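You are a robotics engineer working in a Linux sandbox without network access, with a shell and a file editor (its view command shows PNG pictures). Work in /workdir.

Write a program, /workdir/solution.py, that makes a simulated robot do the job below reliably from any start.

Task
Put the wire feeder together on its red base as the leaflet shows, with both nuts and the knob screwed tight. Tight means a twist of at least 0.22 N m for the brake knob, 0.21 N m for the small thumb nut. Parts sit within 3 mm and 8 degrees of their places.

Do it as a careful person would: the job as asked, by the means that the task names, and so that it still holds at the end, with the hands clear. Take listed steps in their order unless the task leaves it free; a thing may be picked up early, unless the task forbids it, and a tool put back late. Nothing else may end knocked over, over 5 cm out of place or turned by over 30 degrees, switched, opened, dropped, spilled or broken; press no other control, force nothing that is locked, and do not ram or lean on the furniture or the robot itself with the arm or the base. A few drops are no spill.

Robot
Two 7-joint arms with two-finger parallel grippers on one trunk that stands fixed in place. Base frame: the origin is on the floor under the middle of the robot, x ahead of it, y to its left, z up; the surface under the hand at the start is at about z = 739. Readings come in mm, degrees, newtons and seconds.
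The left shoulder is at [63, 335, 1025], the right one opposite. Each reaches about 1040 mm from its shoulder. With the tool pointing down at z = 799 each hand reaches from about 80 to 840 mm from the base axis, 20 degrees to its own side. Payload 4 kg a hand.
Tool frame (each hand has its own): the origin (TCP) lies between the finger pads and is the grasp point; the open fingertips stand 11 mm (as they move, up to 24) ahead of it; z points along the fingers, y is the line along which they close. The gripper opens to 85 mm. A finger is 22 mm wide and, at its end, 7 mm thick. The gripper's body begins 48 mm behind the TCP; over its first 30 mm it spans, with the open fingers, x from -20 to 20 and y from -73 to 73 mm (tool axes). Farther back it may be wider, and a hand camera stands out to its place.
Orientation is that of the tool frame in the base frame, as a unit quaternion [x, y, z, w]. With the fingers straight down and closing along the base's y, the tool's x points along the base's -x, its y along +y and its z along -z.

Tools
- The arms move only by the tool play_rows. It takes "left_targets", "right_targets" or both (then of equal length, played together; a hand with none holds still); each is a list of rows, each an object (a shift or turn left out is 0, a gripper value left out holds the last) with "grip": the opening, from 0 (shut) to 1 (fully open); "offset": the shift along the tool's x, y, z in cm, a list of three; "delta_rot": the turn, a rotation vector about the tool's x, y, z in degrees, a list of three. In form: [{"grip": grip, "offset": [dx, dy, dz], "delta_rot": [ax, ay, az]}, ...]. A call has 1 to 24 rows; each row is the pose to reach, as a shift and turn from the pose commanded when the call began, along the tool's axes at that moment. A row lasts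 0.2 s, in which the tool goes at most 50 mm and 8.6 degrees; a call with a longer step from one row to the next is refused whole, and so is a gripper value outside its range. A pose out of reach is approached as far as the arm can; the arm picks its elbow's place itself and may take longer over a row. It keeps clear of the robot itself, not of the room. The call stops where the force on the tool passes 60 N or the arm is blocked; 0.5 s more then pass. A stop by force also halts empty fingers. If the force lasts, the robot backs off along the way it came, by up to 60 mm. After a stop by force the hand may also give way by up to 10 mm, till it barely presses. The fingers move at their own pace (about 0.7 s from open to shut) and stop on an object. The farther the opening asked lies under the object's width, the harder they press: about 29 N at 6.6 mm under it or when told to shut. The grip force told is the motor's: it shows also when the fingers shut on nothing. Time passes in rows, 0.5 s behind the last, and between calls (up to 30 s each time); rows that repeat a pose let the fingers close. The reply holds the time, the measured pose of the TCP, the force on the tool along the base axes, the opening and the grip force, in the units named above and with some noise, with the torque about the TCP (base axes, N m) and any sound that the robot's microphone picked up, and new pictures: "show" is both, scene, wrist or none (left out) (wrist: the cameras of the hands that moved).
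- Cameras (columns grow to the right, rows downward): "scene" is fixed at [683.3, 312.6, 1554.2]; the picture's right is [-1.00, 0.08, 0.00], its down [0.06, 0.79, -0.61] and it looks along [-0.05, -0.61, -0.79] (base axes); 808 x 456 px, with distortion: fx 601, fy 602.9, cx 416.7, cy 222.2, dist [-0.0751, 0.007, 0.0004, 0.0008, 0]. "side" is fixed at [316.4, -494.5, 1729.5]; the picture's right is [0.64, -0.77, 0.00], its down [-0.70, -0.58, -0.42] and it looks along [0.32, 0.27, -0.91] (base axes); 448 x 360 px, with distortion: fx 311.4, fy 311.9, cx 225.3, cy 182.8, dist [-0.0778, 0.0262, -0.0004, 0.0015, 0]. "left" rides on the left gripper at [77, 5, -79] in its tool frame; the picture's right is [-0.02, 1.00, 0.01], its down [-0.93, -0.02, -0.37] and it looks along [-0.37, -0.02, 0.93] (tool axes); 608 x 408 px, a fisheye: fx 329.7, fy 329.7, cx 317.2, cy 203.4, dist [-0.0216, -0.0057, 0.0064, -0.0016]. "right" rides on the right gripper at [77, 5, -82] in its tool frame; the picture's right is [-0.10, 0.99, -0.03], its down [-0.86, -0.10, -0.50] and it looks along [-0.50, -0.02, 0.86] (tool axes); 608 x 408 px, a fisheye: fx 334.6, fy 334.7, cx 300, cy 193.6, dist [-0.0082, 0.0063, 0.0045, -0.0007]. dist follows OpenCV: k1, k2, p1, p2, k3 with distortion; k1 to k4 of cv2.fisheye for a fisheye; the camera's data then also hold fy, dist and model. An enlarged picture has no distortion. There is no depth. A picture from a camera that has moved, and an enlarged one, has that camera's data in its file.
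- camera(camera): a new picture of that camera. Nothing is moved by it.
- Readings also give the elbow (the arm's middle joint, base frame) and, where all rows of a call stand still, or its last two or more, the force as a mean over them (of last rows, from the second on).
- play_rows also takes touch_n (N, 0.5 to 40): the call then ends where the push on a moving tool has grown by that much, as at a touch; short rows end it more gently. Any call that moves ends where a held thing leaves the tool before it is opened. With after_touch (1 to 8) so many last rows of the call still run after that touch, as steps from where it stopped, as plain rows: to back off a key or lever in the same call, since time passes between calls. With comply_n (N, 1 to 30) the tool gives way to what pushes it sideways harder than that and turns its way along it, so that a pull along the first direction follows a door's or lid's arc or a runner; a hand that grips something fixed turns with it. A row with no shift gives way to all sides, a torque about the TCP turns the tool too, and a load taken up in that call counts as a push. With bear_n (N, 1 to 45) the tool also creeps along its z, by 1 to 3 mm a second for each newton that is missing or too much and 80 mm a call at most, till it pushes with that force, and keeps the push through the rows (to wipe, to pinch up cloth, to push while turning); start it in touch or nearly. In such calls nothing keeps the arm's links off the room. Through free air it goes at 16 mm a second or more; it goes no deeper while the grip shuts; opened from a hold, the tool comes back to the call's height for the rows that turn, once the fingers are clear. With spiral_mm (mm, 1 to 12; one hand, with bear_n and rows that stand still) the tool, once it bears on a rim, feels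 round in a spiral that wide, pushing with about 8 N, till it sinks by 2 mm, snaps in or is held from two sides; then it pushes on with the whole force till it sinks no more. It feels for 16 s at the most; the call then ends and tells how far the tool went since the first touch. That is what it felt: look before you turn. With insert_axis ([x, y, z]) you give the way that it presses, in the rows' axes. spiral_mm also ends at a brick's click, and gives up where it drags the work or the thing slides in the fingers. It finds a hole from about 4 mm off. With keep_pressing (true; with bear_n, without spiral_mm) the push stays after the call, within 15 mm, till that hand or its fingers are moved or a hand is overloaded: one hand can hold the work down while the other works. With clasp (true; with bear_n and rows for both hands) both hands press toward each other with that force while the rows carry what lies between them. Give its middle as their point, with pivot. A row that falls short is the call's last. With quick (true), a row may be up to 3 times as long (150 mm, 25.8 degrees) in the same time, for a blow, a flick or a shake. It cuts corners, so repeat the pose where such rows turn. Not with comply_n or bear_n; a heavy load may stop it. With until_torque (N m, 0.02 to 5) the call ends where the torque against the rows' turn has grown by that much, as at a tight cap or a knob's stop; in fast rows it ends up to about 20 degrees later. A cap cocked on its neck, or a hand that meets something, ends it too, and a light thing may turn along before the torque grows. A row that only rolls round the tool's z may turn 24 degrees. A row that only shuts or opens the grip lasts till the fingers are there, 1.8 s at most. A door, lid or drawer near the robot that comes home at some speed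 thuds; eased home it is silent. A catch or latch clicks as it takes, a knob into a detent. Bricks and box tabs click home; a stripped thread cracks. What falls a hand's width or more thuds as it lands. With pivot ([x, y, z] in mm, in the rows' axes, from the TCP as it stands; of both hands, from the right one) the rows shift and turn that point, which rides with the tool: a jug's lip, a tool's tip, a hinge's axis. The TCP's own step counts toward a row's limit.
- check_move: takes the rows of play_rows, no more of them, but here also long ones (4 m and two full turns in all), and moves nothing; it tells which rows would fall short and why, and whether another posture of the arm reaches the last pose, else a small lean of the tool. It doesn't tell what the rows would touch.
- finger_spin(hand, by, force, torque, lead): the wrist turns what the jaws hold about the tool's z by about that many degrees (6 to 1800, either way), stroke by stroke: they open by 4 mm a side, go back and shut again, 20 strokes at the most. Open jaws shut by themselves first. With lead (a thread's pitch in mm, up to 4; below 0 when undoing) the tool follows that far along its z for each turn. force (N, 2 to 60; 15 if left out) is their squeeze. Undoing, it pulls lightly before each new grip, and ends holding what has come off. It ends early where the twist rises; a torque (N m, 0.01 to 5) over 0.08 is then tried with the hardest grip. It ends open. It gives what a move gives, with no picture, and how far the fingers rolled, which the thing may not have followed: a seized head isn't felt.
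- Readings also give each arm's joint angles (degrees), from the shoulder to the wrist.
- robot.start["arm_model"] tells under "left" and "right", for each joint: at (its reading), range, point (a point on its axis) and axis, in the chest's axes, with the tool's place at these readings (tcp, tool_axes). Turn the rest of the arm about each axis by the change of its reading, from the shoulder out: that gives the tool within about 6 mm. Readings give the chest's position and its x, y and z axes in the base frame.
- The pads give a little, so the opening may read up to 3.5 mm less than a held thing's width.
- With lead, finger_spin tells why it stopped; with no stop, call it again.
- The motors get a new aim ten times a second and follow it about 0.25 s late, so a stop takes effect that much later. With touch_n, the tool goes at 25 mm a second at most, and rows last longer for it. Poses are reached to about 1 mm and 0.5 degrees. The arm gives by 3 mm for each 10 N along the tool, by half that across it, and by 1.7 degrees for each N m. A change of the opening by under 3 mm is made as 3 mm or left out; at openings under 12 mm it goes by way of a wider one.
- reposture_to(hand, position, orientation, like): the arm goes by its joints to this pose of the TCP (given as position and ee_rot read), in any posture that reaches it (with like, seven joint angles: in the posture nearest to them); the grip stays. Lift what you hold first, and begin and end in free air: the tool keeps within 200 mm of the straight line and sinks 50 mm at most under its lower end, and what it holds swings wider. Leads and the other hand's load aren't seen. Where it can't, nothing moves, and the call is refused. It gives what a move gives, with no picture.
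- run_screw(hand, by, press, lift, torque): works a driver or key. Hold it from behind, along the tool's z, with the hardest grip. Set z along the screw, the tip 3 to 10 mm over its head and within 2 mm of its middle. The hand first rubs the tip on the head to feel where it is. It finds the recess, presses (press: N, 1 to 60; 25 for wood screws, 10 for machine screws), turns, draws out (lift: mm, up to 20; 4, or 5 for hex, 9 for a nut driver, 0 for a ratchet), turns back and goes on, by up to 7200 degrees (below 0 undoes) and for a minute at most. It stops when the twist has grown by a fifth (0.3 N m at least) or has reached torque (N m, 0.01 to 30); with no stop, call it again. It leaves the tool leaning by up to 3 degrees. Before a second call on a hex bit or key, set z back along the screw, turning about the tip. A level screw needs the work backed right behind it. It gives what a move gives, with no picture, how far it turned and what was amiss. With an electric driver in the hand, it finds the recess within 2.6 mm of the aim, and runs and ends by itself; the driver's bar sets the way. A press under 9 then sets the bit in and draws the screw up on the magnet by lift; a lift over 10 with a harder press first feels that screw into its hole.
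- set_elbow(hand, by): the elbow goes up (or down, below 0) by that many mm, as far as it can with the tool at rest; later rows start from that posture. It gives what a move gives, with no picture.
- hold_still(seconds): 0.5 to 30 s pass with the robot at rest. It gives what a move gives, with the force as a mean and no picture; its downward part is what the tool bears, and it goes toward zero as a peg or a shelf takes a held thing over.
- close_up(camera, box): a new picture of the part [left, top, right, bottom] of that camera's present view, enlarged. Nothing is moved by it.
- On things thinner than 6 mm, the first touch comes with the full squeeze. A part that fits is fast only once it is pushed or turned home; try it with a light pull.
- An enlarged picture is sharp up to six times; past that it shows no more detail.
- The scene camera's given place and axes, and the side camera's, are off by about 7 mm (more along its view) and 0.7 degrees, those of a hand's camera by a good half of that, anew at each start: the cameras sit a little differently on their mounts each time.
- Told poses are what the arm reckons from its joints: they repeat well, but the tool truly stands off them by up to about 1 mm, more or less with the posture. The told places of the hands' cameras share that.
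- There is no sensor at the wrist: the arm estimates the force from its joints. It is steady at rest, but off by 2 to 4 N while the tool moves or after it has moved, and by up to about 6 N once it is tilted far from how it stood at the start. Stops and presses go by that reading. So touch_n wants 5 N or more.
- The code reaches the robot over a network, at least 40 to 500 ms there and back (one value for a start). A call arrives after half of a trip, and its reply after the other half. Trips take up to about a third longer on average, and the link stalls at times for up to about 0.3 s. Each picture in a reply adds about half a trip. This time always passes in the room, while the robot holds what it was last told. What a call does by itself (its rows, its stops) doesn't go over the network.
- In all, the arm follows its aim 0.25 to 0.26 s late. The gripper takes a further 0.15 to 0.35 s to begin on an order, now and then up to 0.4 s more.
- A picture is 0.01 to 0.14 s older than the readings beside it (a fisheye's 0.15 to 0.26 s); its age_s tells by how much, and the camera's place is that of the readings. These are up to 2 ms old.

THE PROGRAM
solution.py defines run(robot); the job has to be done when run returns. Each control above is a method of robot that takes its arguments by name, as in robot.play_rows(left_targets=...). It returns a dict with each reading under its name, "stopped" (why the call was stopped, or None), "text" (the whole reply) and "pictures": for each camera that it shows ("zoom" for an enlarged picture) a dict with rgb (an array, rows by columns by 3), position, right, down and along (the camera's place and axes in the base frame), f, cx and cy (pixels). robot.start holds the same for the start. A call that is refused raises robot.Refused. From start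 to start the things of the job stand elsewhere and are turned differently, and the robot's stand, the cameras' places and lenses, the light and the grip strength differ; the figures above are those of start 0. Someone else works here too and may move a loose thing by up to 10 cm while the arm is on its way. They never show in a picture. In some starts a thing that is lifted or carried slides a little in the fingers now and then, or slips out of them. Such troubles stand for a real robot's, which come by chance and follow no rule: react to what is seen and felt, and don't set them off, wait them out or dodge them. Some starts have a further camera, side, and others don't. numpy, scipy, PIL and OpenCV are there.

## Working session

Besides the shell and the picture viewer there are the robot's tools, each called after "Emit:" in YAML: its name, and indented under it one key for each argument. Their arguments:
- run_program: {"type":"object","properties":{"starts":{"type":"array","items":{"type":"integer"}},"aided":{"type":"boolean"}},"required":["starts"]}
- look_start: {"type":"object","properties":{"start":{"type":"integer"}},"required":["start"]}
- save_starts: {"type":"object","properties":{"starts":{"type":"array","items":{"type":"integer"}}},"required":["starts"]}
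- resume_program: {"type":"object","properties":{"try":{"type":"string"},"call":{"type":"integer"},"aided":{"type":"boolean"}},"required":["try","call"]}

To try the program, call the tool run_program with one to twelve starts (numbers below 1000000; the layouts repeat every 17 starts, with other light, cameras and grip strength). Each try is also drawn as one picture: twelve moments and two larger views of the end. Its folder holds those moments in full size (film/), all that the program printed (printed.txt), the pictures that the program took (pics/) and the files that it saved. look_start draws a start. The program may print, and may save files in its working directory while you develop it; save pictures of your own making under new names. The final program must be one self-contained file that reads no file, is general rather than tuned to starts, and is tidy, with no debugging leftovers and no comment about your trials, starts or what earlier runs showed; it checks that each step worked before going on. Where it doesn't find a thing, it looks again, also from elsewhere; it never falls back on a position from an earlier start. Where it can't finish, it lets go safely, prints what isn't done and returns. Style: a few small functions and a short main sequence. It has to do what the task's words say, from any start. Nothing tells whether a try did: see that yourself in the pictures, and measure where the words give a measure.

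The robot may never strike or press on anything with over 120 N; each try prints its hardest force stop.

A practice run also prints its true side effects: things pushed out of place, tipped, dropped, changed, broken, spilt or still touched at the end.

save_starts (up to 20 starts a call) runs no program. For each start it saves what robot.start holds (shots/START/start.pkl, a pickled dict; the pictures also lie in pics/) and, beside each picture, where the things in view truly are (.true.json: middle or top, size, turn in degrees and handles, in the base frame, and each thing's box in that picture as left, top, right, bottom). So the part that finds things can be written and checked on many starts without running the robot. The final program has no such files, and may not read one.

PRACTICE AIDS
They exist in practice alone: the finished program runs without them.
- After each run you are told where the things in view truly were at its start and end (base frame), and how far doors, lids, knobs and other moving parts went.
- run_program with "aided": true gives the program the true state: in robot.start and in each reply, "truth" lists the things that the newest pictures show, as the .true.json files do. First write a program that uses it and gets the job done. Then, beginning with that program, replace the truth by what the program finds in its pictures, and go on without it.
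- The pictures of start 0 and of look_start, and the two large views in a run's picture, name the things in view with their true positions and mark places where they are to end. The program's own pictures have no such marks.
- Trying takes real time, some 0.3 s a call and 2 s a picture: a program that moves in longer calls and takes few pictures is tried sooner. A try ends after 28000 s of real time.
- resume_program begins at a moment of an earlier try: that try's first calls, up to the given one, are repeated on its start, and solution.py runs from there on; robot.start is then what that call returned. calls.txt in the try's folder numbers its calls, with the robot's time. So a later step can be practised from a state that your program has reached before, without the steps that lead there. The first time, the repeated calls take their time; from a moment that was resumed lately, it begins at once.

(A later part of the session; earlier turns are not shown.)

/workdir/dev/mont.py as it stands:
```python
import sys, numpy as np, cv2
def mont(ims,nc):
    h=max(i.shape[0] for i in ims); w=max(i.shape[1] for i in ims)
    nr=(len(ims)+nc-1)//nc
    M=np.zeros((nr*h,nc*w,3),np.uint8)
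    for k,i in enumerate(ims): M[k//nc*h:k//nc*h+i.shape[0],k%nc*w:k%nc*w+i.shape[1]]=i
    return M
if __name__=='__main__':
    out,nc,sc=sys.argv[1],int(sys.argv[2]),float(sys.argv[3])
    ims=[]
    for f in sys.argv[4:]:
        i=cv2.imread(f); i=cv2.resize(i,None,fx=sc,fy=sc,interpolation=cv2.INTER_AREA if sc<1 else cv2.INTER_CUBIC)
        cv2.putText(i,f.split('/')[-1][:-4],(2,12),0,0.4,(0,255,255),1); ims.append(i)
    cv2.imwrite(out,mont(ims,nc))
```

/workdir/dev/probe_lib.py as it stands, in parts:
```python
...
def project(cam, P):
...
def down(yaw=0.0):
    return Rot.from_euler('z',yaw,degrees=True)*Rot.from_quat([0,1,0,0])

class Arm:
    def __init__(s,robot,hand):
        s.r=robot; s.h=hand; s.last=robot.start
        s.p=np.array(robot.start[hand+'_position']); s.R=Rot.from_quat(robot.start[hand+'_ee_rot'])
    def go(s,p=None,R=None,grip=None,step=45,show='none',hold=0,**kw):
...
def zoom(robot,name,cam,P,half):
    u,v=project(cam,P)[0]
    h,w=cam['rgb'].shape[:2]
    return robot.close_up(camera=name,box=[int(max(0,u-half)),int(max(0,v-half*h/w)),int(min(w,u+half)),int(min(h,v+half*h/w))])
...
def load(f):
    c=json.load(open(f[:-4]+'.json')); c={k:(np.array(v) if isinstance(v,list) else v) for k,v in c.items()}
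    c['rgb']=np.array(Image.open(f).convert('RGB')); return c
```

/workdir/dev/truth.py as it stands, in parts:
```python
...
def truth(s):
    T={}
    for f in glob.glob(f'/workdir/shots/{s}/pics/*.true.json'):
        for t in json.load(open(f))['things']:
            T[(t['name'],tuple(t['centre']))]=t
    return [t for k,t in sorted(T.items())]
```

Emit:
run_program:
  starts: [1,3,7,13]
  aided: true

```text
start 1: the program ran to its end; ended at 20 s after 14 calls; force stops 0; side effects: none; picture: runs/005_start1/film.png
truly, at the start (base frame, mm): feeder base middle [542.0, -265.0, 784.0], turned -1.0 degrees; cork brake ring middle [383.0, -464.0, 754.0], turned 164.0 degrees; feed spool middle [786.0, -72.0, 764.0], turned 67.0 degrees; wide pressure ring middle [555.0, -475.0, 754.0], turned -59.0 degrees; brass bush middle [713.0, -129.0, 755.0], turned 84.0 degrees; grooved roller middle [887.0, -39.0, 756.0], turned -159.0 degrees; brass bush middle [696.0, -47.0, 755.0], turned 140.0 degrees; grooved roller middle [745.0, -508.0, 756.0], turned 101.0 degrees; brass bush middle [743.0, -284.0, 755.0], turned -139.0 degrees; grooved roller middle [650.0, -158.0, 756.0], turned 150.0 degrees; brass bush middle [778.0, -419.0, 755.0], turned -104.0 degrees; grooved roller middle [461.0, -366.0, 756.0], turned 76.0 degrees; brass bush middle [658.0, -481.0, 755.0], turned 135.0 degrees; grooved roller middle [649.0, -385.0, 756.0], turned 63.0 degrees; wire guide middle [750.0, -203.0, 766.0], turned 146.0 degrees; wire guide middle [983.0, -30.0, 766.0], turned -153.0 degrees
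truly, at the end (base frame, mm): feeder base middle [542.0, -265.0, 784.0], turned -1.0 degrees; cork brake ring middle [383.0, -464.0, 754.0], turned 164.0 degrees; feed spool middle [786.0, -72.0, 764.0], turned 67.0 degrees; wide pressure ring middle [555.0, -475.0, 754.0], turned -59.0 degrees; brass bush middle [713.0, -129.0, 755.0], turned 84.0 degrees; grooved roller middle [887.0, -39.0, 756.0], turned -159.0 degrees; brass bush middle [696.0, -47.0, 755.0], turned 140.0 degrees; grooved roller middle [745.0, -508.0, 756.0], turned 101.0 degrees; brass bush middle [743.0, -284.0, 755.0], turned -139.0 degrees; grooved roller middle [650.0, -158.0, 756.0], turned 150.0 degrees; brass bush middle [778.0, -419.0, 755.0], turned -104.0 degrees; grooved roller middle [461.0, -366.0, 756.0], turned 76.0 degrees; brass bush middle [658.0, -481.0, 755.0], turned 135.0 degrees; grooved roller middle [649.0, -385.0, 756.0], turned 63.0 degrees; wire guide middle [750.0, -203.0, 766.0], turned 146.0 degrees; wire guide middle [983.0, -30.0, 766.0], turned -153.0 degrees

start 3: the program ran to its end; ended at 17 s after 14 calls; force stops 0; side effects: none; picture: runs/005_start3/film.png
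truly, at the start (base frame, mm): feeder base middle [571.0, -40.0, 773.0], turned -8.0 degrees; cork brake ring middle [665.0, -149.0, 739.0], turned -126.0 degrees; feed spool middle [740.0, 312.0, 750.0], turned 97.0 degrees; wide pressure ring middle [764.0, -219.0, 739.0], turned -19.0 degrees; brass bush middle [640.0, 203.0, 739.0], turned -69.0 degrees; grooved roller middle [614.0, 289.0, 740.0], turned 180.0 degrees; brass bush middle [841.0, -201.0, 739.0], turned 140.0 degrees; grooved roller middle [599.0, -249.0, 740.0], turned 142.0 degrees; brass bush middle [724.0, -257.0, 739.0], turned 122.0 degrees; grooved roller middle [535.0, -253.0, 740.0], turned 93.0 degrees; brass bush middle [766.0, 154.0, 739.0], turned -134.0 degrees; grooved roller middle [655.0, -296.0, 740.0], turned 163.0 degrees; brass bush middle [578.0, 166.0, 739.0], turned -142.0 degrees; grooved roller middle [772.0, 87.0, 740.0], turned -156.0 degrees; wire guide middle [510.0, 231.0, 752.0], turned 98.0 degrees; wire guide middle [734.0, 227.0, 752.0], turned -154.0 degrees
truly, at the end (base frame, mm): feeder base middle [571.0, -40.0, 773.0], turned -8.0 degrees; cork brake ring middle [665.0, -149.0, 739.0], turned -126.0 degrees; feed spool middle [740.0, 312.0, 750.0], turned 97.0 degrees; wide pressure ring middle [764.0, -219.0, 739.0], turned -19.0 degrees; brass bush middle [640.0, 203.0, 739.0], turned -69.0 degrees; grooved roller middle [614.0, 289.0, 740.0], turned 180.0 degrees; brass bush middle [841.0, -201.0, 739.0], turned 140.0 degrees; grooved roller middle [599.0, -249.0, 740.0], turned 142.0 degrees; brass bush middle [724.0, -257.0, 739.0], turned 122.0 degrees; grooved roller middle [535.0, -253.0, 740.0], turned 93.0 degrees; brass bush middle [766.0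, 154.0, 739.0], turned -134.0 degrees; grooved roller middle [655.0, -296.0, 740.0], turned 163.0 degrees; brass bush middle [578.0, 166.0, 739.0], turned -142.0 degrees; grooved roller middle [772.0, 87.0, 740.0], turned -156.0 degrees; wire guide middle [510.0, 231.0, 752.0], turned 98.0 degrees; wire guide middle [734.0, 227.0, 752.0], turned -154.0 degrees

start 7: the program ran to its end; ended at 19 s after 14 calls; force stops 0; side effects: none; picture: runs/005_start7/film.png
truly, at the start (base frame, mm): feeder base middle [665.0, -55.0, 778.0], turned -72.0 degrees; cork brake ring middle [647.0, -253.0, 746.0], turned -174.0 degrees; feed spool middle [569.0, -107.0, 756.0], turned 140.0 degrees; wide pressure ring middle [640.0, 262.0, 746.0], turned -8.0 degrees; brass bush middle [437.0, 45.0, 746.0], turned -177.0 degrees; grooved roller middle [526.0, 212.0, 747.0], turned 59.0 degrees; brass bush middle [484.0, -168.0, 746.0], turned -48.0 degrees; grooved roller middle [518.0, -257.0, 747.0], turned 88.0 degrees; brass bush middle [589.0, -279.0, 746.0], turned 131.0 degrees; grooved roller middle [465.0, -128.0, 747.0], turned -173.0 degrees; brass bush middle [734.0, -207.0, 746.0], turned -73.0 degrees; grooved roller middle [893.0, -354.0, 747.0], turned -17.0 degrees; brass bush middle [764.0, -98.0, 746.0], turned -29.0 degrees; grooved roller middle [738.0, 240.0, 747.0], turned -143.0 degrees; wire guide middle [689.0, 208.0, 758.0], turned -120.0 degrees; wire guide middle [551.0, -10.0, 758.0], turned -121.0 degrees
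truly, at the end (base frame, mm): feeder base middle [665.0, -55.0, 778.0], turned -72.0 degrees; cork brake ring middle [647.0, -253.0, 746.0], turned -174.0 degrees; feed spool middle [569.0, -107.0, 756.0], turned 140.0 degrees; wide pressure ring middle [640.0, 262.0, 746.0], turned -8.0 degrees; brass bush middle [437.0, 45.0, 746.0], turned -177.0 degrees; grooved roller middle [526.0, 212.0, 747.0], turned 59.0 degrees; brass bush middle [484.0, -168.0, 746.0], turned -48.0 degrees; grooved roller middle [518.0, -257.0, 747.0], turned 88.0 degrees; brass bush middle [589.0, -279.0, 746.0], turned 131.0 degrees; grooved roller middle [465.0, -128.0, 747.0], turned -173.0 degrees; brass bush middle [734.0, -207.0, 746.0], turned -73.0 degrees; grooved roller middle [893.0, -354.0, 747.0], turned -17.0 degrees; brass bush middle [764.0, -98.0, 746.0], turned -29.0 degrees; grooved roller middle [738.0, 240.0, 747.0], turned -143.0 degrees; wire guide middle [689.0, 208.0, 758.0], turned -120.0 degrees; wire guide middle [551.0, -10.0, 758.0], turned -121.0 degrees

start 13: the program ran to its end; ended at 22 s after 14 calls; force stops 0; side effects: none; picture: runs/005_start13/film.png
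truly, at the start (base frame, mm): feeder base middle [649.0, -310.0, 772.0], turned -90.0 degrees; cork brake ring middle [778.0, -357.0, 738.0], turned -106.0 degrees; feed spool middle [960.0, -97.0, 750.0], turned 124.0 degrees; wide pressure ring middle [854.0, -673.0, 738.0], turned 126.0 degrees; brass bush middle [480.0, -493.0, 739.0], turned -15.0 degrees; grooved roller middle [624.0, -563.0, 740.0], turned -124.0 degrees; brass bush middle [763.0, -123.0, 739.0], turned 63.0 degrees; grooved roller middle [623.0, -498.0, 740.0], turned -109.0 degrees; brass bush middle [731.0, -513.0, 739.0], turned -147.0 degrees; grooved roller middle [851.0, -93.0, 740.0], turned -100.0 degrees; brass bush middle [560.0, -506.0, 739.0], turned 2.0 degrees; grooved roller middle [754.0, -305.0, 740.0], turned -18.0 degrees; brass bush middle [625.0, -680.0, 739.0], turned 108.0 degrees; grooved roller middle [556.0, -471.0, 740.0], turned -101.0 degrees; wire guide middle [726.0, -460.0, 752.0], turned -9.0 degrees; wire guide middle [501.0, -158.0, 752.0], turned -44.0 degrees
truly, at the end (base frame, mm): feeder base middle [649.0, -310.0, 772.0], turned -90.0 degrees; cork brake ring middle [778.0, -357.0, 738.0], turned -106.0 degrees; feed spool middle [960.0, -97.0, 750.0], turned 124.0 degrees; wide pressure ring middle [854.0, -673.0, 738.0], turned 126.0 degrees; brass bush middle [480.0, -493.0, 739.0], turned -15.0 degrees; grooved roller middle [624.0, -563.0, 740.0], turned -124.0 degrees; brass bush middle [763.0, -123.0, 739.0], turned 63.0 degrees; grooved roller middle [623.0, -498.0, 740.0], turned -109.0 degrees; brass bush middle [731.0, -513.0, 739.0], turned -147.0 degrees; grooved roller middle [851.0, -93.0, 740.0], turned -100.0 degrees; brass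 bush middle [560.0, -506.0, 739.0], turned 2.0 degrees; grooved roller middle [754.0, -305.0, 740.0], turned -18.0 degrees; brass bush middle [625.0, -680.0, 739.0], turned 108.0 degrees; grooved roller middle [556.0, -471.0, 740.0], turned -101.0 degrees; wire guide middle [726.0, -460.0, 752.0], turned -9.0 degrees; wire guide middle [501.0, -158.0, 752.0], turned -44.0 degrees
```

```bash
cd /workdir; cat >> dev/probe_lib.py <<'EOF'
def ortho(cam,z,x0,x1,y0,y1,res):
    X,Y=np.meshgrid(np.arange(x1,x0,-res),np.arange(y1,y0,-res),indexing='ij')
    P=np.stack([X,Y,np.full_like(X,z)],-1).reshape(-1,3)
    uv=project(cam,P).astype(np.float32); uv[(P-cam['position'])@cam['along']<=0]=-1
    uv=uv.reshape(X.shape+(2,))
    return cv2.remap(cam['rgb'],uv[...,0],uv[...,1],cv2.INTER_LINEAR)
EOF
ls runs/005_start1/pics/*.png | xargs -n1 basename | tr '\n' ' '; python3 - <<'EOF'
import sys,glob; sys.path.insert(0,'dev')
from mont import *; from probe_lib import *
ims=[]
for s in (1,3,7,13):
    fs=sorted(glob.glob(f'runs/005_start{s}/pics/*_right.png'))
    ims+= [cv2.imread(fs[k])[::-1,::-1] for k in (1,3,4)]
cv2.imwrite('view/a.png',cv2.resize(mont(ims,3),None,fx=.85,fy=.85,interpolation=cv2.INTER_AREA))
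EOF
```

```text
000_left.png 000_right.png 000_scene.png 000_side.png 002_left.png 003_zoom.png 004_right.png 006_zoom.png 007_right.png 008_zoom.png 009_right.png 010_zoom.png 011_right.png 013_zoom.png 014_right.png 015_zoom.png 016_right.png 016_scene.png 
```

View /workdir/view/a.png

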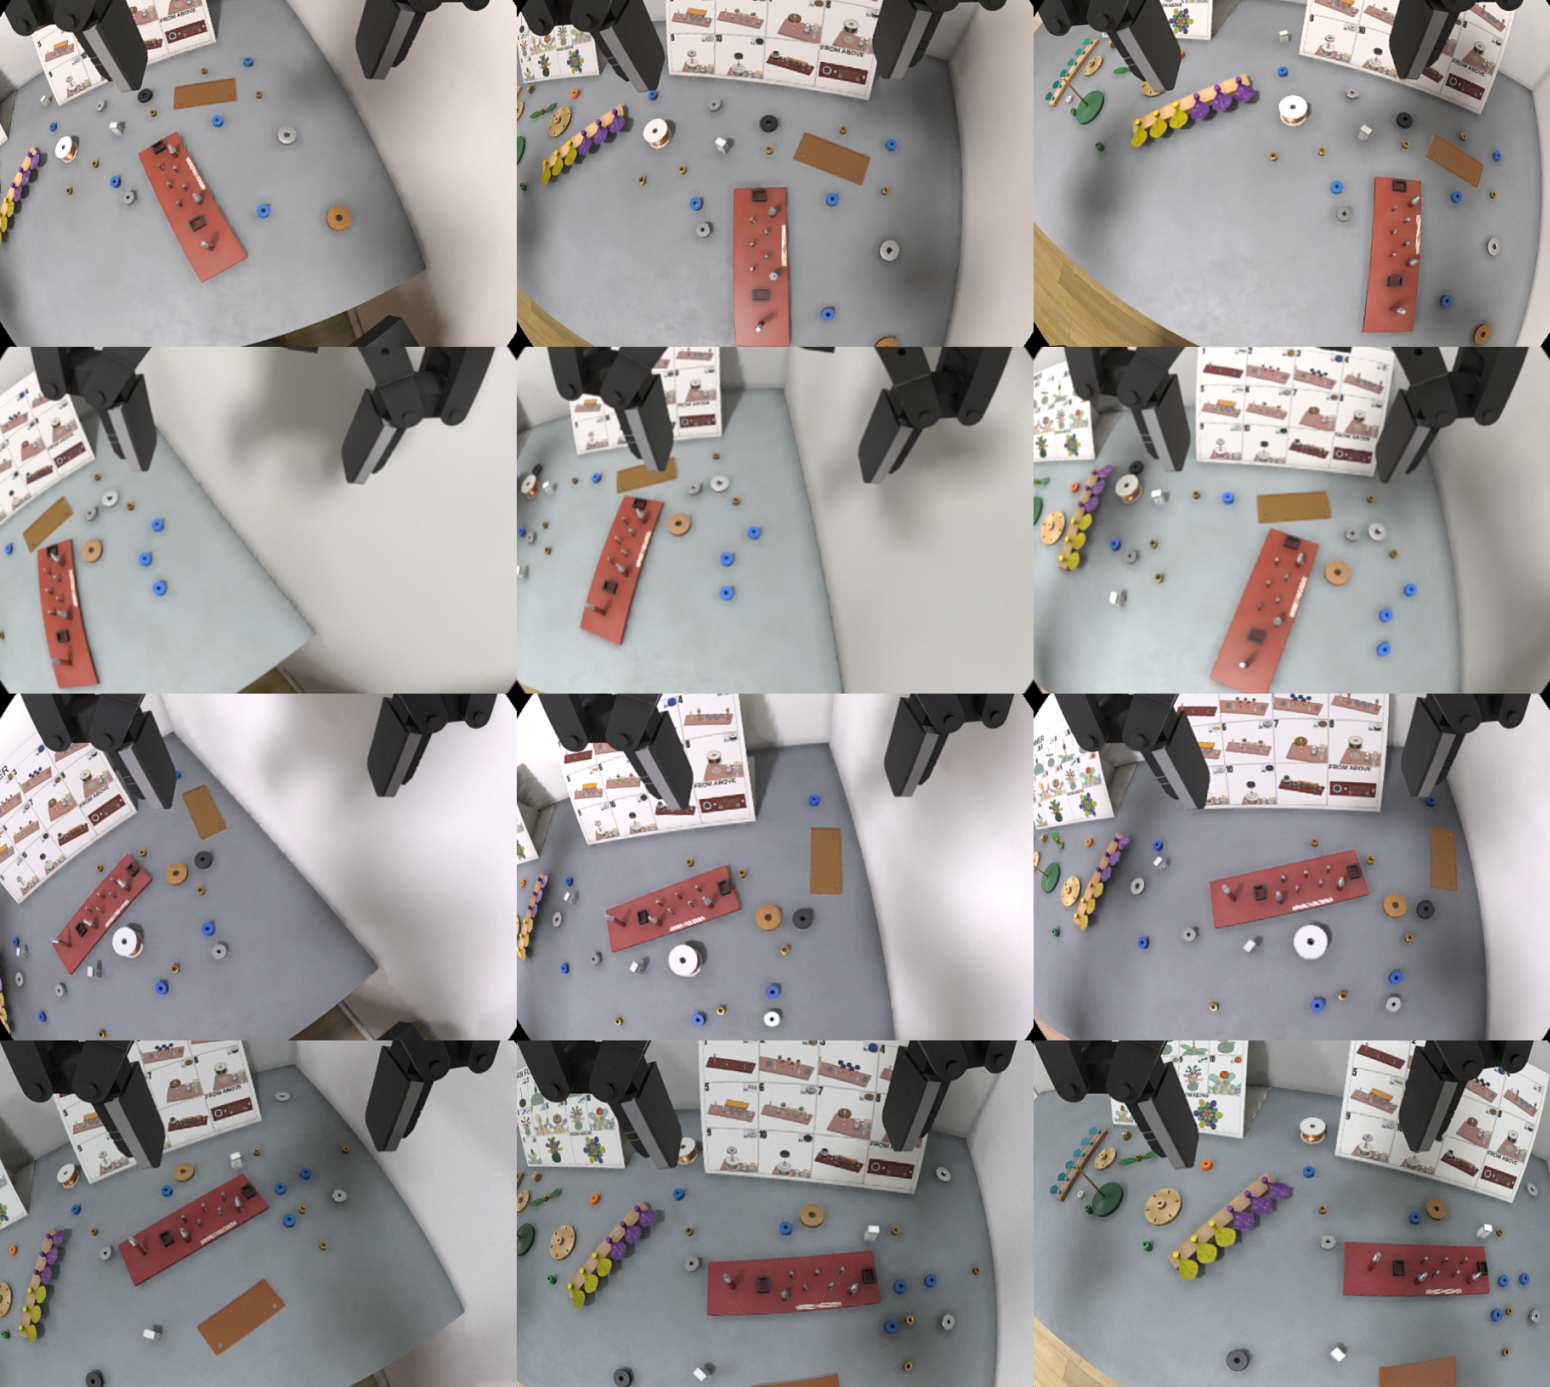

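```bash
cd /workdir; python3 - <<'EOF'
import sys,glob,os; sys.path.insert(0,'dev')
from mont import *; from probe_lib import *; from truth import *
ims=[]
for s in (1,3,7,13):
    z=truth(s)[0]['foot_top_z'][0]
    fs=sorted(glob.glob(f'runs/005_start{s}/pics/*.png'))
    O=np.array([ortho(load(f),z,150,1250,-850,850,2.2) for f in fs if 'zoom' not in f]).astype(float)
    O[O.sum(-1)<130]=np.nan
    M=np.nan_to_num(np.nanmedian(O,0)).astype(np.uint8)[...,::-1].copy()
    for x in range(200,1300,200): cv2.line(M,(0,int((1250-x)/2.2)),(2000,int((1250-x)/2.2)),(0,200,200)); cv2.putText(M,str(x),(0,int((1250-x)/2.2)),0,.4,(0,0,255))
    for y in range(-800,900,200): cv2.line(M,(int((850-y)/2.2),0),(int((850-y)/2.2),2000),(0,200,200)); cv2.putText(M,str(y),(int((850-y)/2.2),10),0,.4,(0,0,255))
    ims.append(M)
cv2.imwrite('view/a.png',mont(ims,2))
for s in sorted(map(int,os.listdir('shots'))):
    st=pickle.load(open(f'shots/{s}/start.pkl','rb')); o=[]
    for h in('left','right'):
        c=st['pictures'][h]; R=Rot.from_quat(st[h+'_ee_rot']).inv()
        o+=[R.apply(c['position']-st[h+'_position']).round(),R.apply(c['along']).round(2),R.apply(c['right']).round(2)[0]]
    if s<14: print(s,*o,st['right_elbow'],np.round(st['right_joint angles']),np.round(st['left_joint angles']))
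EOF
```

```text
0 [ 76.   6. -80.] [-0.37 -0.02  0.93] -0.03 [ 77.   4. -83.] [-0.5  -0.02  0.86] -0.1 [194.1, -462.9, 1401.0] [-42.  27. -75.  83.  26.  89. 148.] [ 33.  23.  -1.  68.   0.  89. 146.]
1 [ 76.  -3. -79.] [-0.42 -0.01  0.91] 0.06 [ 81.  -3. -81.] [-0.36  0.01  0.93] -0.03 [174.1, -276.0, 1425.9] [  29.   17.   65.   85.  -15.   88. -145.] [ 49.  23.   3.  83.  -1.  74. 134.]
2 [ 76.   5. -80.] [-0.45  0.05  0.89] 0.01 [ 81.  -0. -82.] [-0.38  0.01  0.92] -0.01 [129.9, -340.1, 1439.8] [  -3.    9.   28.   88.   -4.   84. -149.] [ 39.  23. -12.  83.   5.  74. 129.]
3 [ 79.   7. -79.] [-0.48  0.01  0.88] -0.06 [ 81.   2. -83.] [-0.48 -0.06  0.87] 0.03 [153.9, -389.9, 1431.0] [-28.  16. -61.  90.  14.  82. 146.] [ -7.  31. -41.  83.  20.  73. 144.]
4 [ 80.   2. -79.] [-0.43  0.05  0.9 ] 0.06 [ 85.   5. -85.] [-0.47  0.    0.88] -0.04 [262.0, -249.1, 1385.0] [  24.   30.   63.   90.  -28.   76. -138.] [  -1.   26.   40.   81.  -17.   79. -139.]
5 [ 76.   0. -82.] [-0.41 -0.04  0.91] -0.0 [ 82.  -4. -84.] [-0.46 -0.01  0.89] -0.0 [214.1, -229.9, 1404.0] [  36.   25.   64.   88.  -23.   81. -150.] [ 45.  19.   1.  84.  -0.  77. 136.]
6 [ 77.   6. -84.] [-0.46 -0.07  0.89] -0.03 [ 82.  -4. -80.] [-0.46 -0.07  0.89] -0.05 [120.2, -356.9, 1440.0] [-18.  10. -42.  88.   6.  85. 156.] [  3.  22. -38.  82.  13.  80. 139.]
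7 [ 76.  -4. -83.] [-0.47  0.05  0.88] 0.03 [ 78.  -1. -83.] [-0.41  0.05  0.91] -0.03 [250.9, -207.0, 1378.9] [  35.   32.   66.   86.  -29.   81. -148.] [ 21.  36. -19.  53.  11.  92. 144.]
8 [ 75.   0. -82.] [-0.46 -0.05  0.89] 0.05 [ 83.   2. -80.] [-0.45 -0.01  0.89] -0.03 [235.0, -326.0, 1407.1] [   4.   24.   40.   87.  -16.   74. -142.] [ 33.  43.  -8.  38.   6. 100. 142.]
9 [ 83.  -4. -78.] [-0.46  0.07  0.89] 0.07 [ 83.   0. -83.] [-0.45 -0.05  0.89] -0.02 [239.2, -208.0, 1385.1] [  37.   30.   68.   85.  -28.   84. -149.] [ 13.  22. -26.  79.   9.  81. 141.]
10 [ 83.   1. -81.] [-0.44 -0.02  0.9 ] 0.07 [ 76.  -0. -79.] [-0.37  0.05  0.93] 0.04 [236.1, -211.1, 1388.0] [  37.   30.   70.   87.  -28.   83. -146.] [ 23.  24. -17.  71.   7.  86. 141.]
11 [ 82.   7. -80.] [-0.41 -0.01  0.91] -0.07 [ 81.   5. -84.] [-0.4  -0.02  0.92] -0.1 [231.1, -138.1, 1357.9] [-134.  -37.  -71.  114.  -35.   82. -107.] [ 55.  26.   7.  77.  -3.  78. 133.]
12 [ 78.   2. -84.] [-0.41  0.03  0.91] 0.04 [ 81.   2. -84.] [-0.44  0.04  0.9 ] 0.04 [22.1, -172.9, 1412.9] [ -79.  -22.  -39.  111.  -14.   86. -137.] [ 50.  23.   1.  70.  -0.  86. 131.]
13 [ 75.   4. -81.] [-0.5   0.03  0.86] -0.0 [ 84.   2. -81.] [-0.48  0.04  0.88] -0.04 [229.0, -407.0, 1403.0] [ -23.   26.   20.   81.   -9.   74. -137.] [ 57.  23.  13.  77.  -5.  81. 136.]<stdin>:9: RuntimeWarning: All-NaN slice encountered
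```

View /workdir/view/a.png

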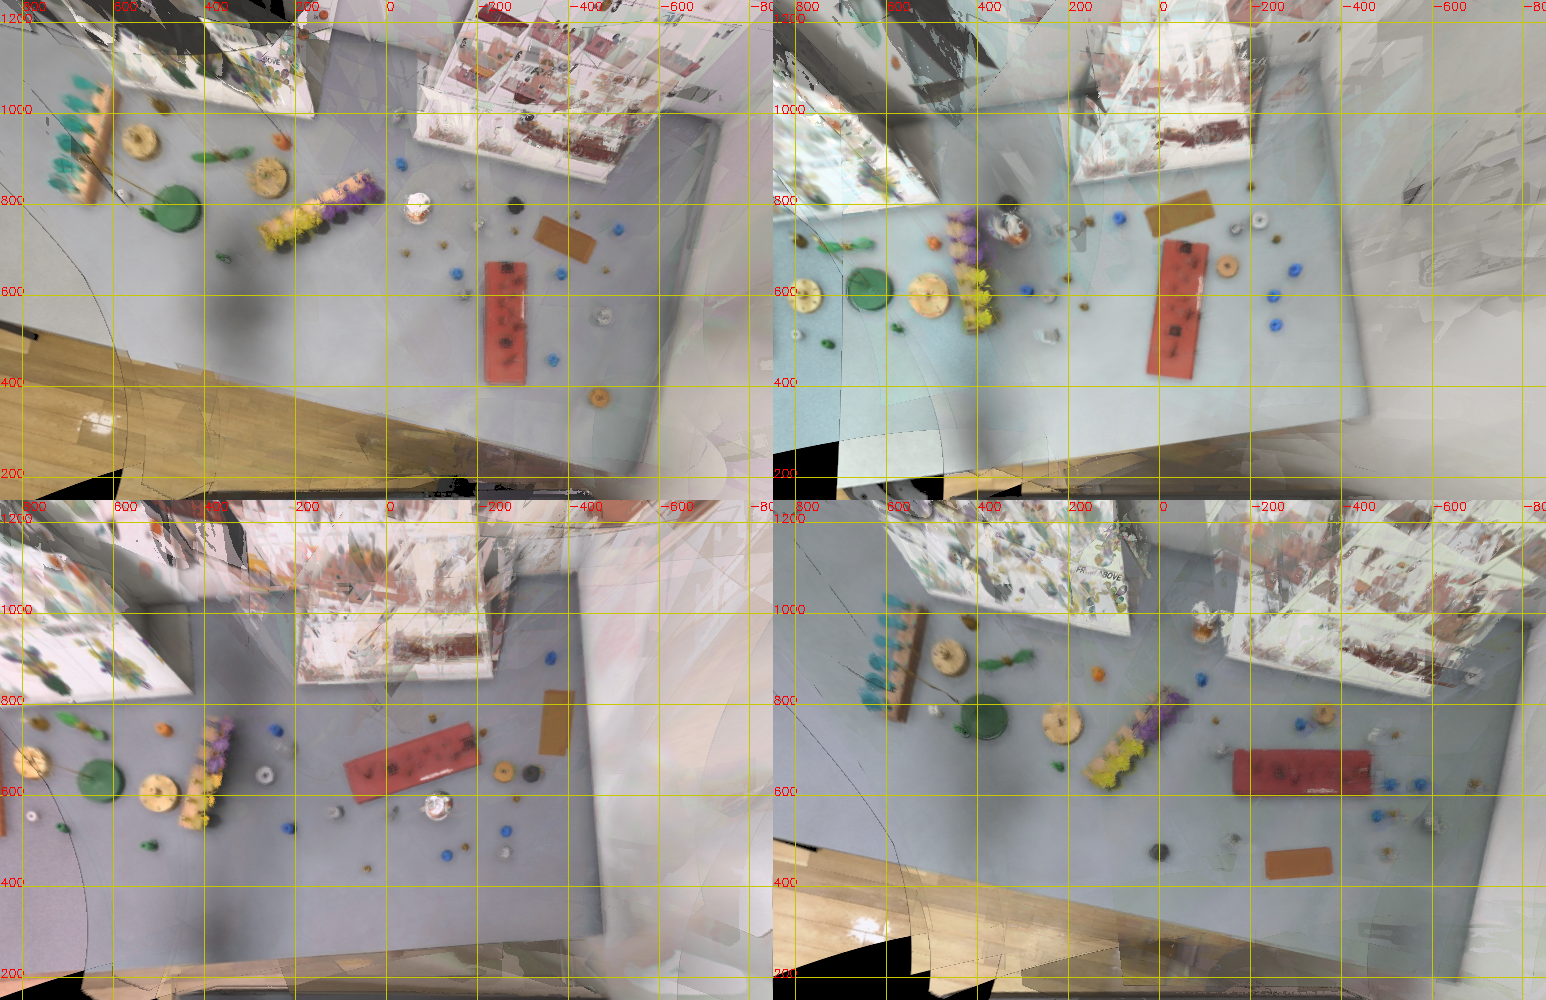

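```bash
cd /workdir
cat dev/probe_lib.py > solution.py; cat >> solution.py <<'EOF'

def run(robot):
    a=Arm(robot,'right'); b=Arm(robot,'left')
    b.go([420,330,1150],down(0))
    C=np.array([590,-281,739.]); Rb=Rot.from_euler('z',-102,degrees=True)
    L=lambda x,y,z: C+Rb.apply([x,y,z])
    for x in (45,-70,110):
      yaws=(0,-90,-180,-270) if x!=-70 else (-270,-180,-90,0)
      for yaw in yaws:
        for tilt,h in ((0,120),(-30,110)) if yaw in(0,-90,-270) else ((0,120),(15,200)):
            R=down(yaw)*Rot.from_euler('y',tilt,degrees=True)
            p=L(x,0,30)-R.apply([0,0,h])
            o=a.go(p,R)
            e0=np.array(o['right_position'])-p
            o=a.go(hold=2,show='none')
            e1=np.array(o['right_position'])-p
            cam=dict(robot.start['pictures']['right']); R0=Rot.from_quat(robot.start['right_ee_rot']); Rn=Rot.from_quat(o['right_ee_rot']); D=Rn*R0.inv()
            cam['position']=D.apply(cam['position']-robot.start['right_position'])+o['right_position']
            for k in('right','down','along'): cam[k]=D.apply(cam[k])
            z=zoom(robot,'right',cam,L(x,0,30),100)
            print(x,yaw,tilt,e0.round(1),e1.round(1),(Rn*R.inv()).as_rotvec(degrees=True).round(2),o['right_joint angles'],o['right_elbow'],o['right_wrist_force'],o['stopped'])
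    print(z.keys())
    print('.'*3000)
EOF
```

```text
(no output)
```

Emit:
run_program:
  starts: [0]
  aided: true

```text
start 0: the program ran to its end; ended at 93 s after 73 calls; force stops 0; side effects: none; picture: runs/006_start0/film.png
truly, at the start (base frame, mm): feeder base middle [590.0, -281.0, 776.0], turned -102.0 degrees; cork brake ring middle [347.0, -423.0, 744.0], turned 24.0 degrees; feed spool middle [472.0, -200.0, 754.0], turned 144.0 degrees; wide pressure ring middle [725.0, -140.0, 744.0], turned -93.0 degrees; brass bush middle [898.0, -39.0, 744.0], turned 69.0 degrees; grooved roller middle [709.0, -262.0, 745.0], turned -45.0 degrees; brass bush middle [601.0, -31.0, 744.0], turned 10.0 degrees; grooved roller middle [727.0, -512.0, 745.0], turned 156.0 degrees; brass bush middle [640.0, -75.0, 744.0], turned 81.0 degrees; grooved roller middle [633.0, -592.0, 745.0], turned 120.0 degrees; brass bush middle [473.0, -509.0, 744.0], turned -50.0 degrees; grooved roller middle [602.0, -559.0, 745.0], turned -139.0 degrees; brass bush middle [838.0, -50.0, 744.0], turned -97.0 degrees; grooved roller middle [498.0, -540.0, 745.0], turned 80.0 degrees; wire guide middle [725.0, -18.0, 756.0], turned 47.0 degrees; wire guide middle [720.0, -185.0, 756.0], turned -156.0 degrees
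truly, at the end (base frame, mm): feeder base middle [590.0, -281.0, 776.0], turned -102.0 degrees; cork brake ring middle [347.0, -423.0, 744.0], turned 24.0 degrees; feed spool middle [472.0, -200.0, 754.0], turned 144.0 degrees; wide pressure ring middle [725.0, -140.0, 744.0], turned -93.0 degrees; brass bush middle [898.0, -39.0, 744.0], turned 69.0 degrees; grooved roller middle [709.0, -262.0, 745.0], turned -45.0 degrees; brass bush middle [601.0, -31.0, 744.0], turned 10.0 degrees; grooved roller middle [727.0, -512.0, 745.0], turned 156.0 degrees; brass bush middle [640.0, -75.0, 744.0], turned 81.0 degrees; grooved roller middle [633.0, -592.0, 745.0], turned 120.0 degrees; brass bush middle [473.0, -509.0, 744.0], turned -50.0 degrees; grooved roller middle [602.0, -559.0, 745.0], turned -139.0 degrees; brass bush middle [838.0, -50.0, 744.0], turned -97.0 degrees; grooved roller middle [498.0, -540.0, 745.0], turned 80.0 degrees; wire guide middle [725.0, -18.0, 756.0], turned 47.0 degrees; wire guide middle [720.0, -185.0, 756.0], turned -156.0 degrees
...................................................................................................................................................................................................................................................................................................................................................................................................................................................................................................................................................................................................................................................................................................................................................................................................................................................................................................................................................................................................................................................................................................................................................................................................................................................................................................................................................................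................................................................................................................................................................................................................................................................................................................................................................................................................................................................................................................................................................................................................................................................................................................................................................................................................................................................................................................................................................................................................................................................................................................................................................................................................................
```

```bash
cd /workdir; grep -v '^\.\.\.' runs/006_start0/printed.txt | sed -n '1,9p;25p' | cut -c1-700; P=runs/006_start0/pics; python3 dev/mont.py view/a.png 4 0.6 $(ls $P/*zoom.png | sed -n '1,6p;9p;20p')
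```

```text
45 0 0 [ 0.2  0.4 -0.5] [-0.4  0.1  0.1] [ 0.   -0.11  0.  ] [-29.5, 50.4, -58.4, 83.3, 44.1, 70.9, 146.0] [335.0, -496.0, 1297.0] [-1.0, 0.9, 0.2] None
45 0 -30 [-0.2  0.4  0.6] [0.1 0.1 0.3] [0.3 0.2 0.2] [-40.6, 37.3, -58.0, 127.8, 97.7, 31.9, 88.4] [245.1, -499.1, 1363.0] [-0.8, -0.5, -0.5] None
45 -90 0 [-0.5  0.6 -0.5] [-0.3  0.5  0. ] [ 0.16  0.   -0.  ] [-26.9, 47.2, -51.0, 83.4, 37.9, 67.5, 60.3] [328.9, -475.0, 1314.0] [0.0, 0.6, 0.3] None
45 -90 -30 [ 0.1 -0.5  0.2] [-0.2  0.7 -0.2] [0.   0.04 0.16] [4.1, 52.2, -35.5, 77.7, 52.9, 82.7, 38.4] [390.0, -313.0, 1285.9] [-1.1, -0.3, -0.2] None
45 -180 0 [-0.5  0.5  0.1] [-0.4  0.5  0. ] [0.11 0.34 0.23] [-17.4, 41.0, -31.0, 83.4, 22.3, 62.0, -17.8] [319.0, -417.9, 1345.0] [0.0, 0.1, -0.1] None
45 -180 15 [-0.7 -0.9  0. ] [-0.2 -0.5 -0.4] [0.08 0.18 0.24] [-26.2, 20.8, -35.3, 104.0, 18.7, 45.2, -17.2] [188.1, -400.2, 1418.9] [-0.9, -0.1, -1.3] None
45 -270 0 [-0.1 -0.1 -0.2] [-0.2 -0.2 -0.2] [-0.08  0.24  0.08] [-4.9, 37.5, -8.9, 84.0, 6.4, 59.2, -95.4] [314.0, -357.0, 1358.8] [-1.9, 0.4, 0.0] None
45 -270 -30 [ 0.1 -0.3  0.4] [-0.   0.1  0.2] [ 0.16  0.   -0.  ] [-34.4, 49.0, -23.9, 78.8, -12.1, 64.5, -67.0] [317.1, -514.1, 1302.9] [-1.8, 1.5, 0.4] None
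-70 -270 0 [-0.6 -1.1 -0.6] [-0.7  0.1 -0.2] [ 0.   -0.16 -0.08] [7.4, 41.6, -8.6, 75.8, 6.4, 63.0, -106.8] [337.0, -300.0, 1340.0] [-0.7, 0.2, 0.3] None
dict_keys(['stopped', 'text', '2.82 times; it has an f, cx and cy of its own', 'truth', 'pictures'])
```

View /workdir/view/a.png

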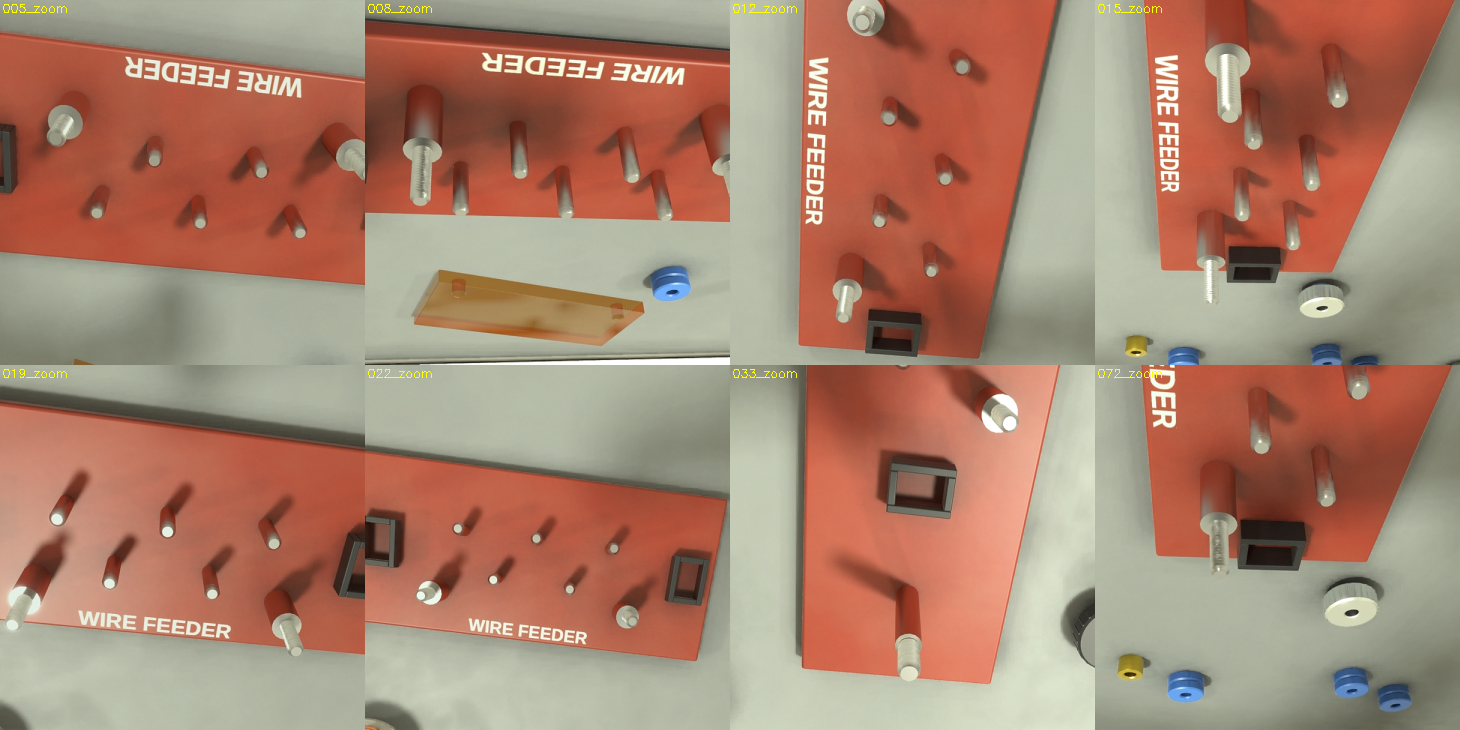

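```bash
cd /workdir; cat > dev/ba0.py <<'EOF'
import sys,glob; sys.path.insert(0,'dev')
from probe_lib import *
from scipy.optimize import least_squares
P='runs/006_start0/pics/'
# hand-picked pixels (montage at 0.6, 365 px tiles)
obs={'005':((0,0),dict(p0=(299,232),p1=(261,171),p2=(199,221),p3=(154,159),p4=(96,212),s1=(56,138),h1=(65,123))),
'012':((2,0),dict(p0=(962,67),p1=(888,118),p2=(945,178),p3=(879,219),p4=(931,270),s1=(843,315),h1=(846,288),s0=(861,21),h0=(865,17))),
'019':((0,1),dict(p0=(57,519),p1=(109,582),p2=(167,531),p3=(212,594),p4=(274,543),s1=(296,651),h1=(286,622),s0=(12,625),h0=(24,600))),
'022':((1,1),dict(p0=(457,528),p1=(493,580),p2=(536,539),p3=(569,589),p4=(613,549),s1=(628,619),h1=(627,617),s0=(422,595),h0=(428,593))),
'008':((1,0),dict(p0=(667,217),p1=(633,178),p2=(566,214),p3=(520,174),p4=(461,211),s1=(420,201),h1=(422,149)))}
cams={k:load(P+k+'_zoom.png') for k in obs}
names=sorted({n for k in obs for n in obs[k][1]})
def corr(c,x):
    R=np.array([c['right'],c['down'],c['along']]).T; c=dict(c)
    c['position']=c['position']+R@x[:3]; R=R@Rot.from_rotvec(x[3:6],degrees=True).as_matrix()
    c['right'],c['down'],c['along']=R.T; return c
def res(x):
    r=[x[:3]/20,x[3:6]/3]
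    for k,(t,o) in obs.items():
        for n,uv in o.items():
            i=names.index(n); r.append(project(corr(cams[k],x),x[6+3*i:9+3*i])[0]-(np.array(uv)-365*np.array(t))/.6)
    return np.concatenate(r)
s=least_squares(res,np.r_[np.zeros(6),np.tile([590,-300,770.],len(names))]); print(s.x[:6].round(2),s.fun.std())
Rb=Rot.from_euler('z',-102,degrees=True).inv()
for i,n in enumerate(names): print(n,(Rb.apply(s.x[6+3*i:9+3*i]-[590,-281,739.3])/1.008).round(1))
EOF
python3 dev/ba0.py
```

```text
[-1.95  0.97 -4.19  0.08  0.85 -0.91] 1.3691514048399855
h0 [-14.5 -22.9  35.2]
h1 [ 89.  -21.6  33.3]
p0 [-3.  10.5 33.4]
p1 [ 17.1 -12.3  33.4]
p2 [37.  10.7 33.1]
p3 [ 56.8 -12.   33.5]
p4 [76.7 11.2 33.3]
s0 [-14.6 -23.3  53.9]
s1 [ 88.5 -21.9  54.3]
```

```bash
cd /workdir; cat >> dev/probe_lib.py <<'EOF'
def corr(c,x):
    R=np.array([c['right'],c['down'],c['along']]).T; c=dict(c)
    c['position']=c['position']+R@x[:3]; R=R@Rot.from_rotvec(x[3:6],degrees=True).as_matrix()
    c['right'],c['down'],c['along']=R.T; return c
def plane_view(c,O,U,V,ur,vr,k,grid=5):
    u=np.arange(ur[0],ur[1],1/k); v=np.arange(vr[1],vr[0],-1/k)
    P=np.array(O)+u[None,:,None]*np.array(U)+v[:,None,None]*np.array(V)
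    uv=project(c,P.reshape(-1,3)).astype(np.float32).reshape(len(v),len(u),2)
    im=cv2.remap(c['rgb'],uv[...,0],uv[...,1],cv2.INTER_CUBIC)[...,::-1].copy()
    for a in range(int(ur[0]),int(ur[1])):
        x=int(round((a-ur[0])*k)); cv2.line(im,(x,0),(x,8 if a%grid==0 else 4),(0,255,255))
        if a%(2*grid)==0: cv2.putText(im,str(a),(x-6,20),0,.35,(0,255,255))
        for b in range(int(vr[0]),int(vr[1])):
            if a%grid==0 and b%grid==0: cv2.circle(im,(x,int(round((vr[1]-b)*k))),1,(255,255,0),-1)
    for b in range(int(vr[0]),int(vr[1])):
        y=int(round((vr[1]-b)*k)); cv2.line(im,(0,y),(8 if b%grid==0 else 4,y),(0,255,255))
        if b%(2*grid)==0: cv2.putText(im,str(b),(10,y+4),0,.35,(0,255,255))
    return im
EOF
python3 - <<'EOF'
import sys,glob; sys.path.insert(0,'dev')
from probe_lib import *; from mont import mont
x=np.array([-1.95,0.97,-4.19,0.08,0.85,-0.91])
fs=sorted(glob.glob('runs/003_start0/pics/*zoom.png'))[12:]
Rb=Rot.from_euler('z',-101.5,degrees=True).as_matrix()*1.008; C=np.array([590,-281,739.3])+Rb@[0,-.9,0]
a=plane_view(corr(load(fs[8]),x),C,Rb[:,0],Rb[:,2],(-130,-70),(0,80),7)
b=plane_view(corr(load(fs[9]),x),C+Rb@[0,-22,0],Rb[:,0],Rb[:,2],(-30,30),(0,80),7)
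c=plane_view(corr(load('runs/006_start0/pics/033_zoom.png'),x),C+Rb@[0,0,20],Rb[:,0],Rb[:,1],(-70,-10),(-40,40),7)
d=plane_view(corr(load('runs/006_start0/pics/022_zoom.png'),x),C+Rb@[0,0,20],Rb[:,0],Rb[:,1],(80,140),(-40,40),7)
cv2.imwrite('view/a.png',mont([a,b,c,d],4))
EOF
```

```text
(no output)
```

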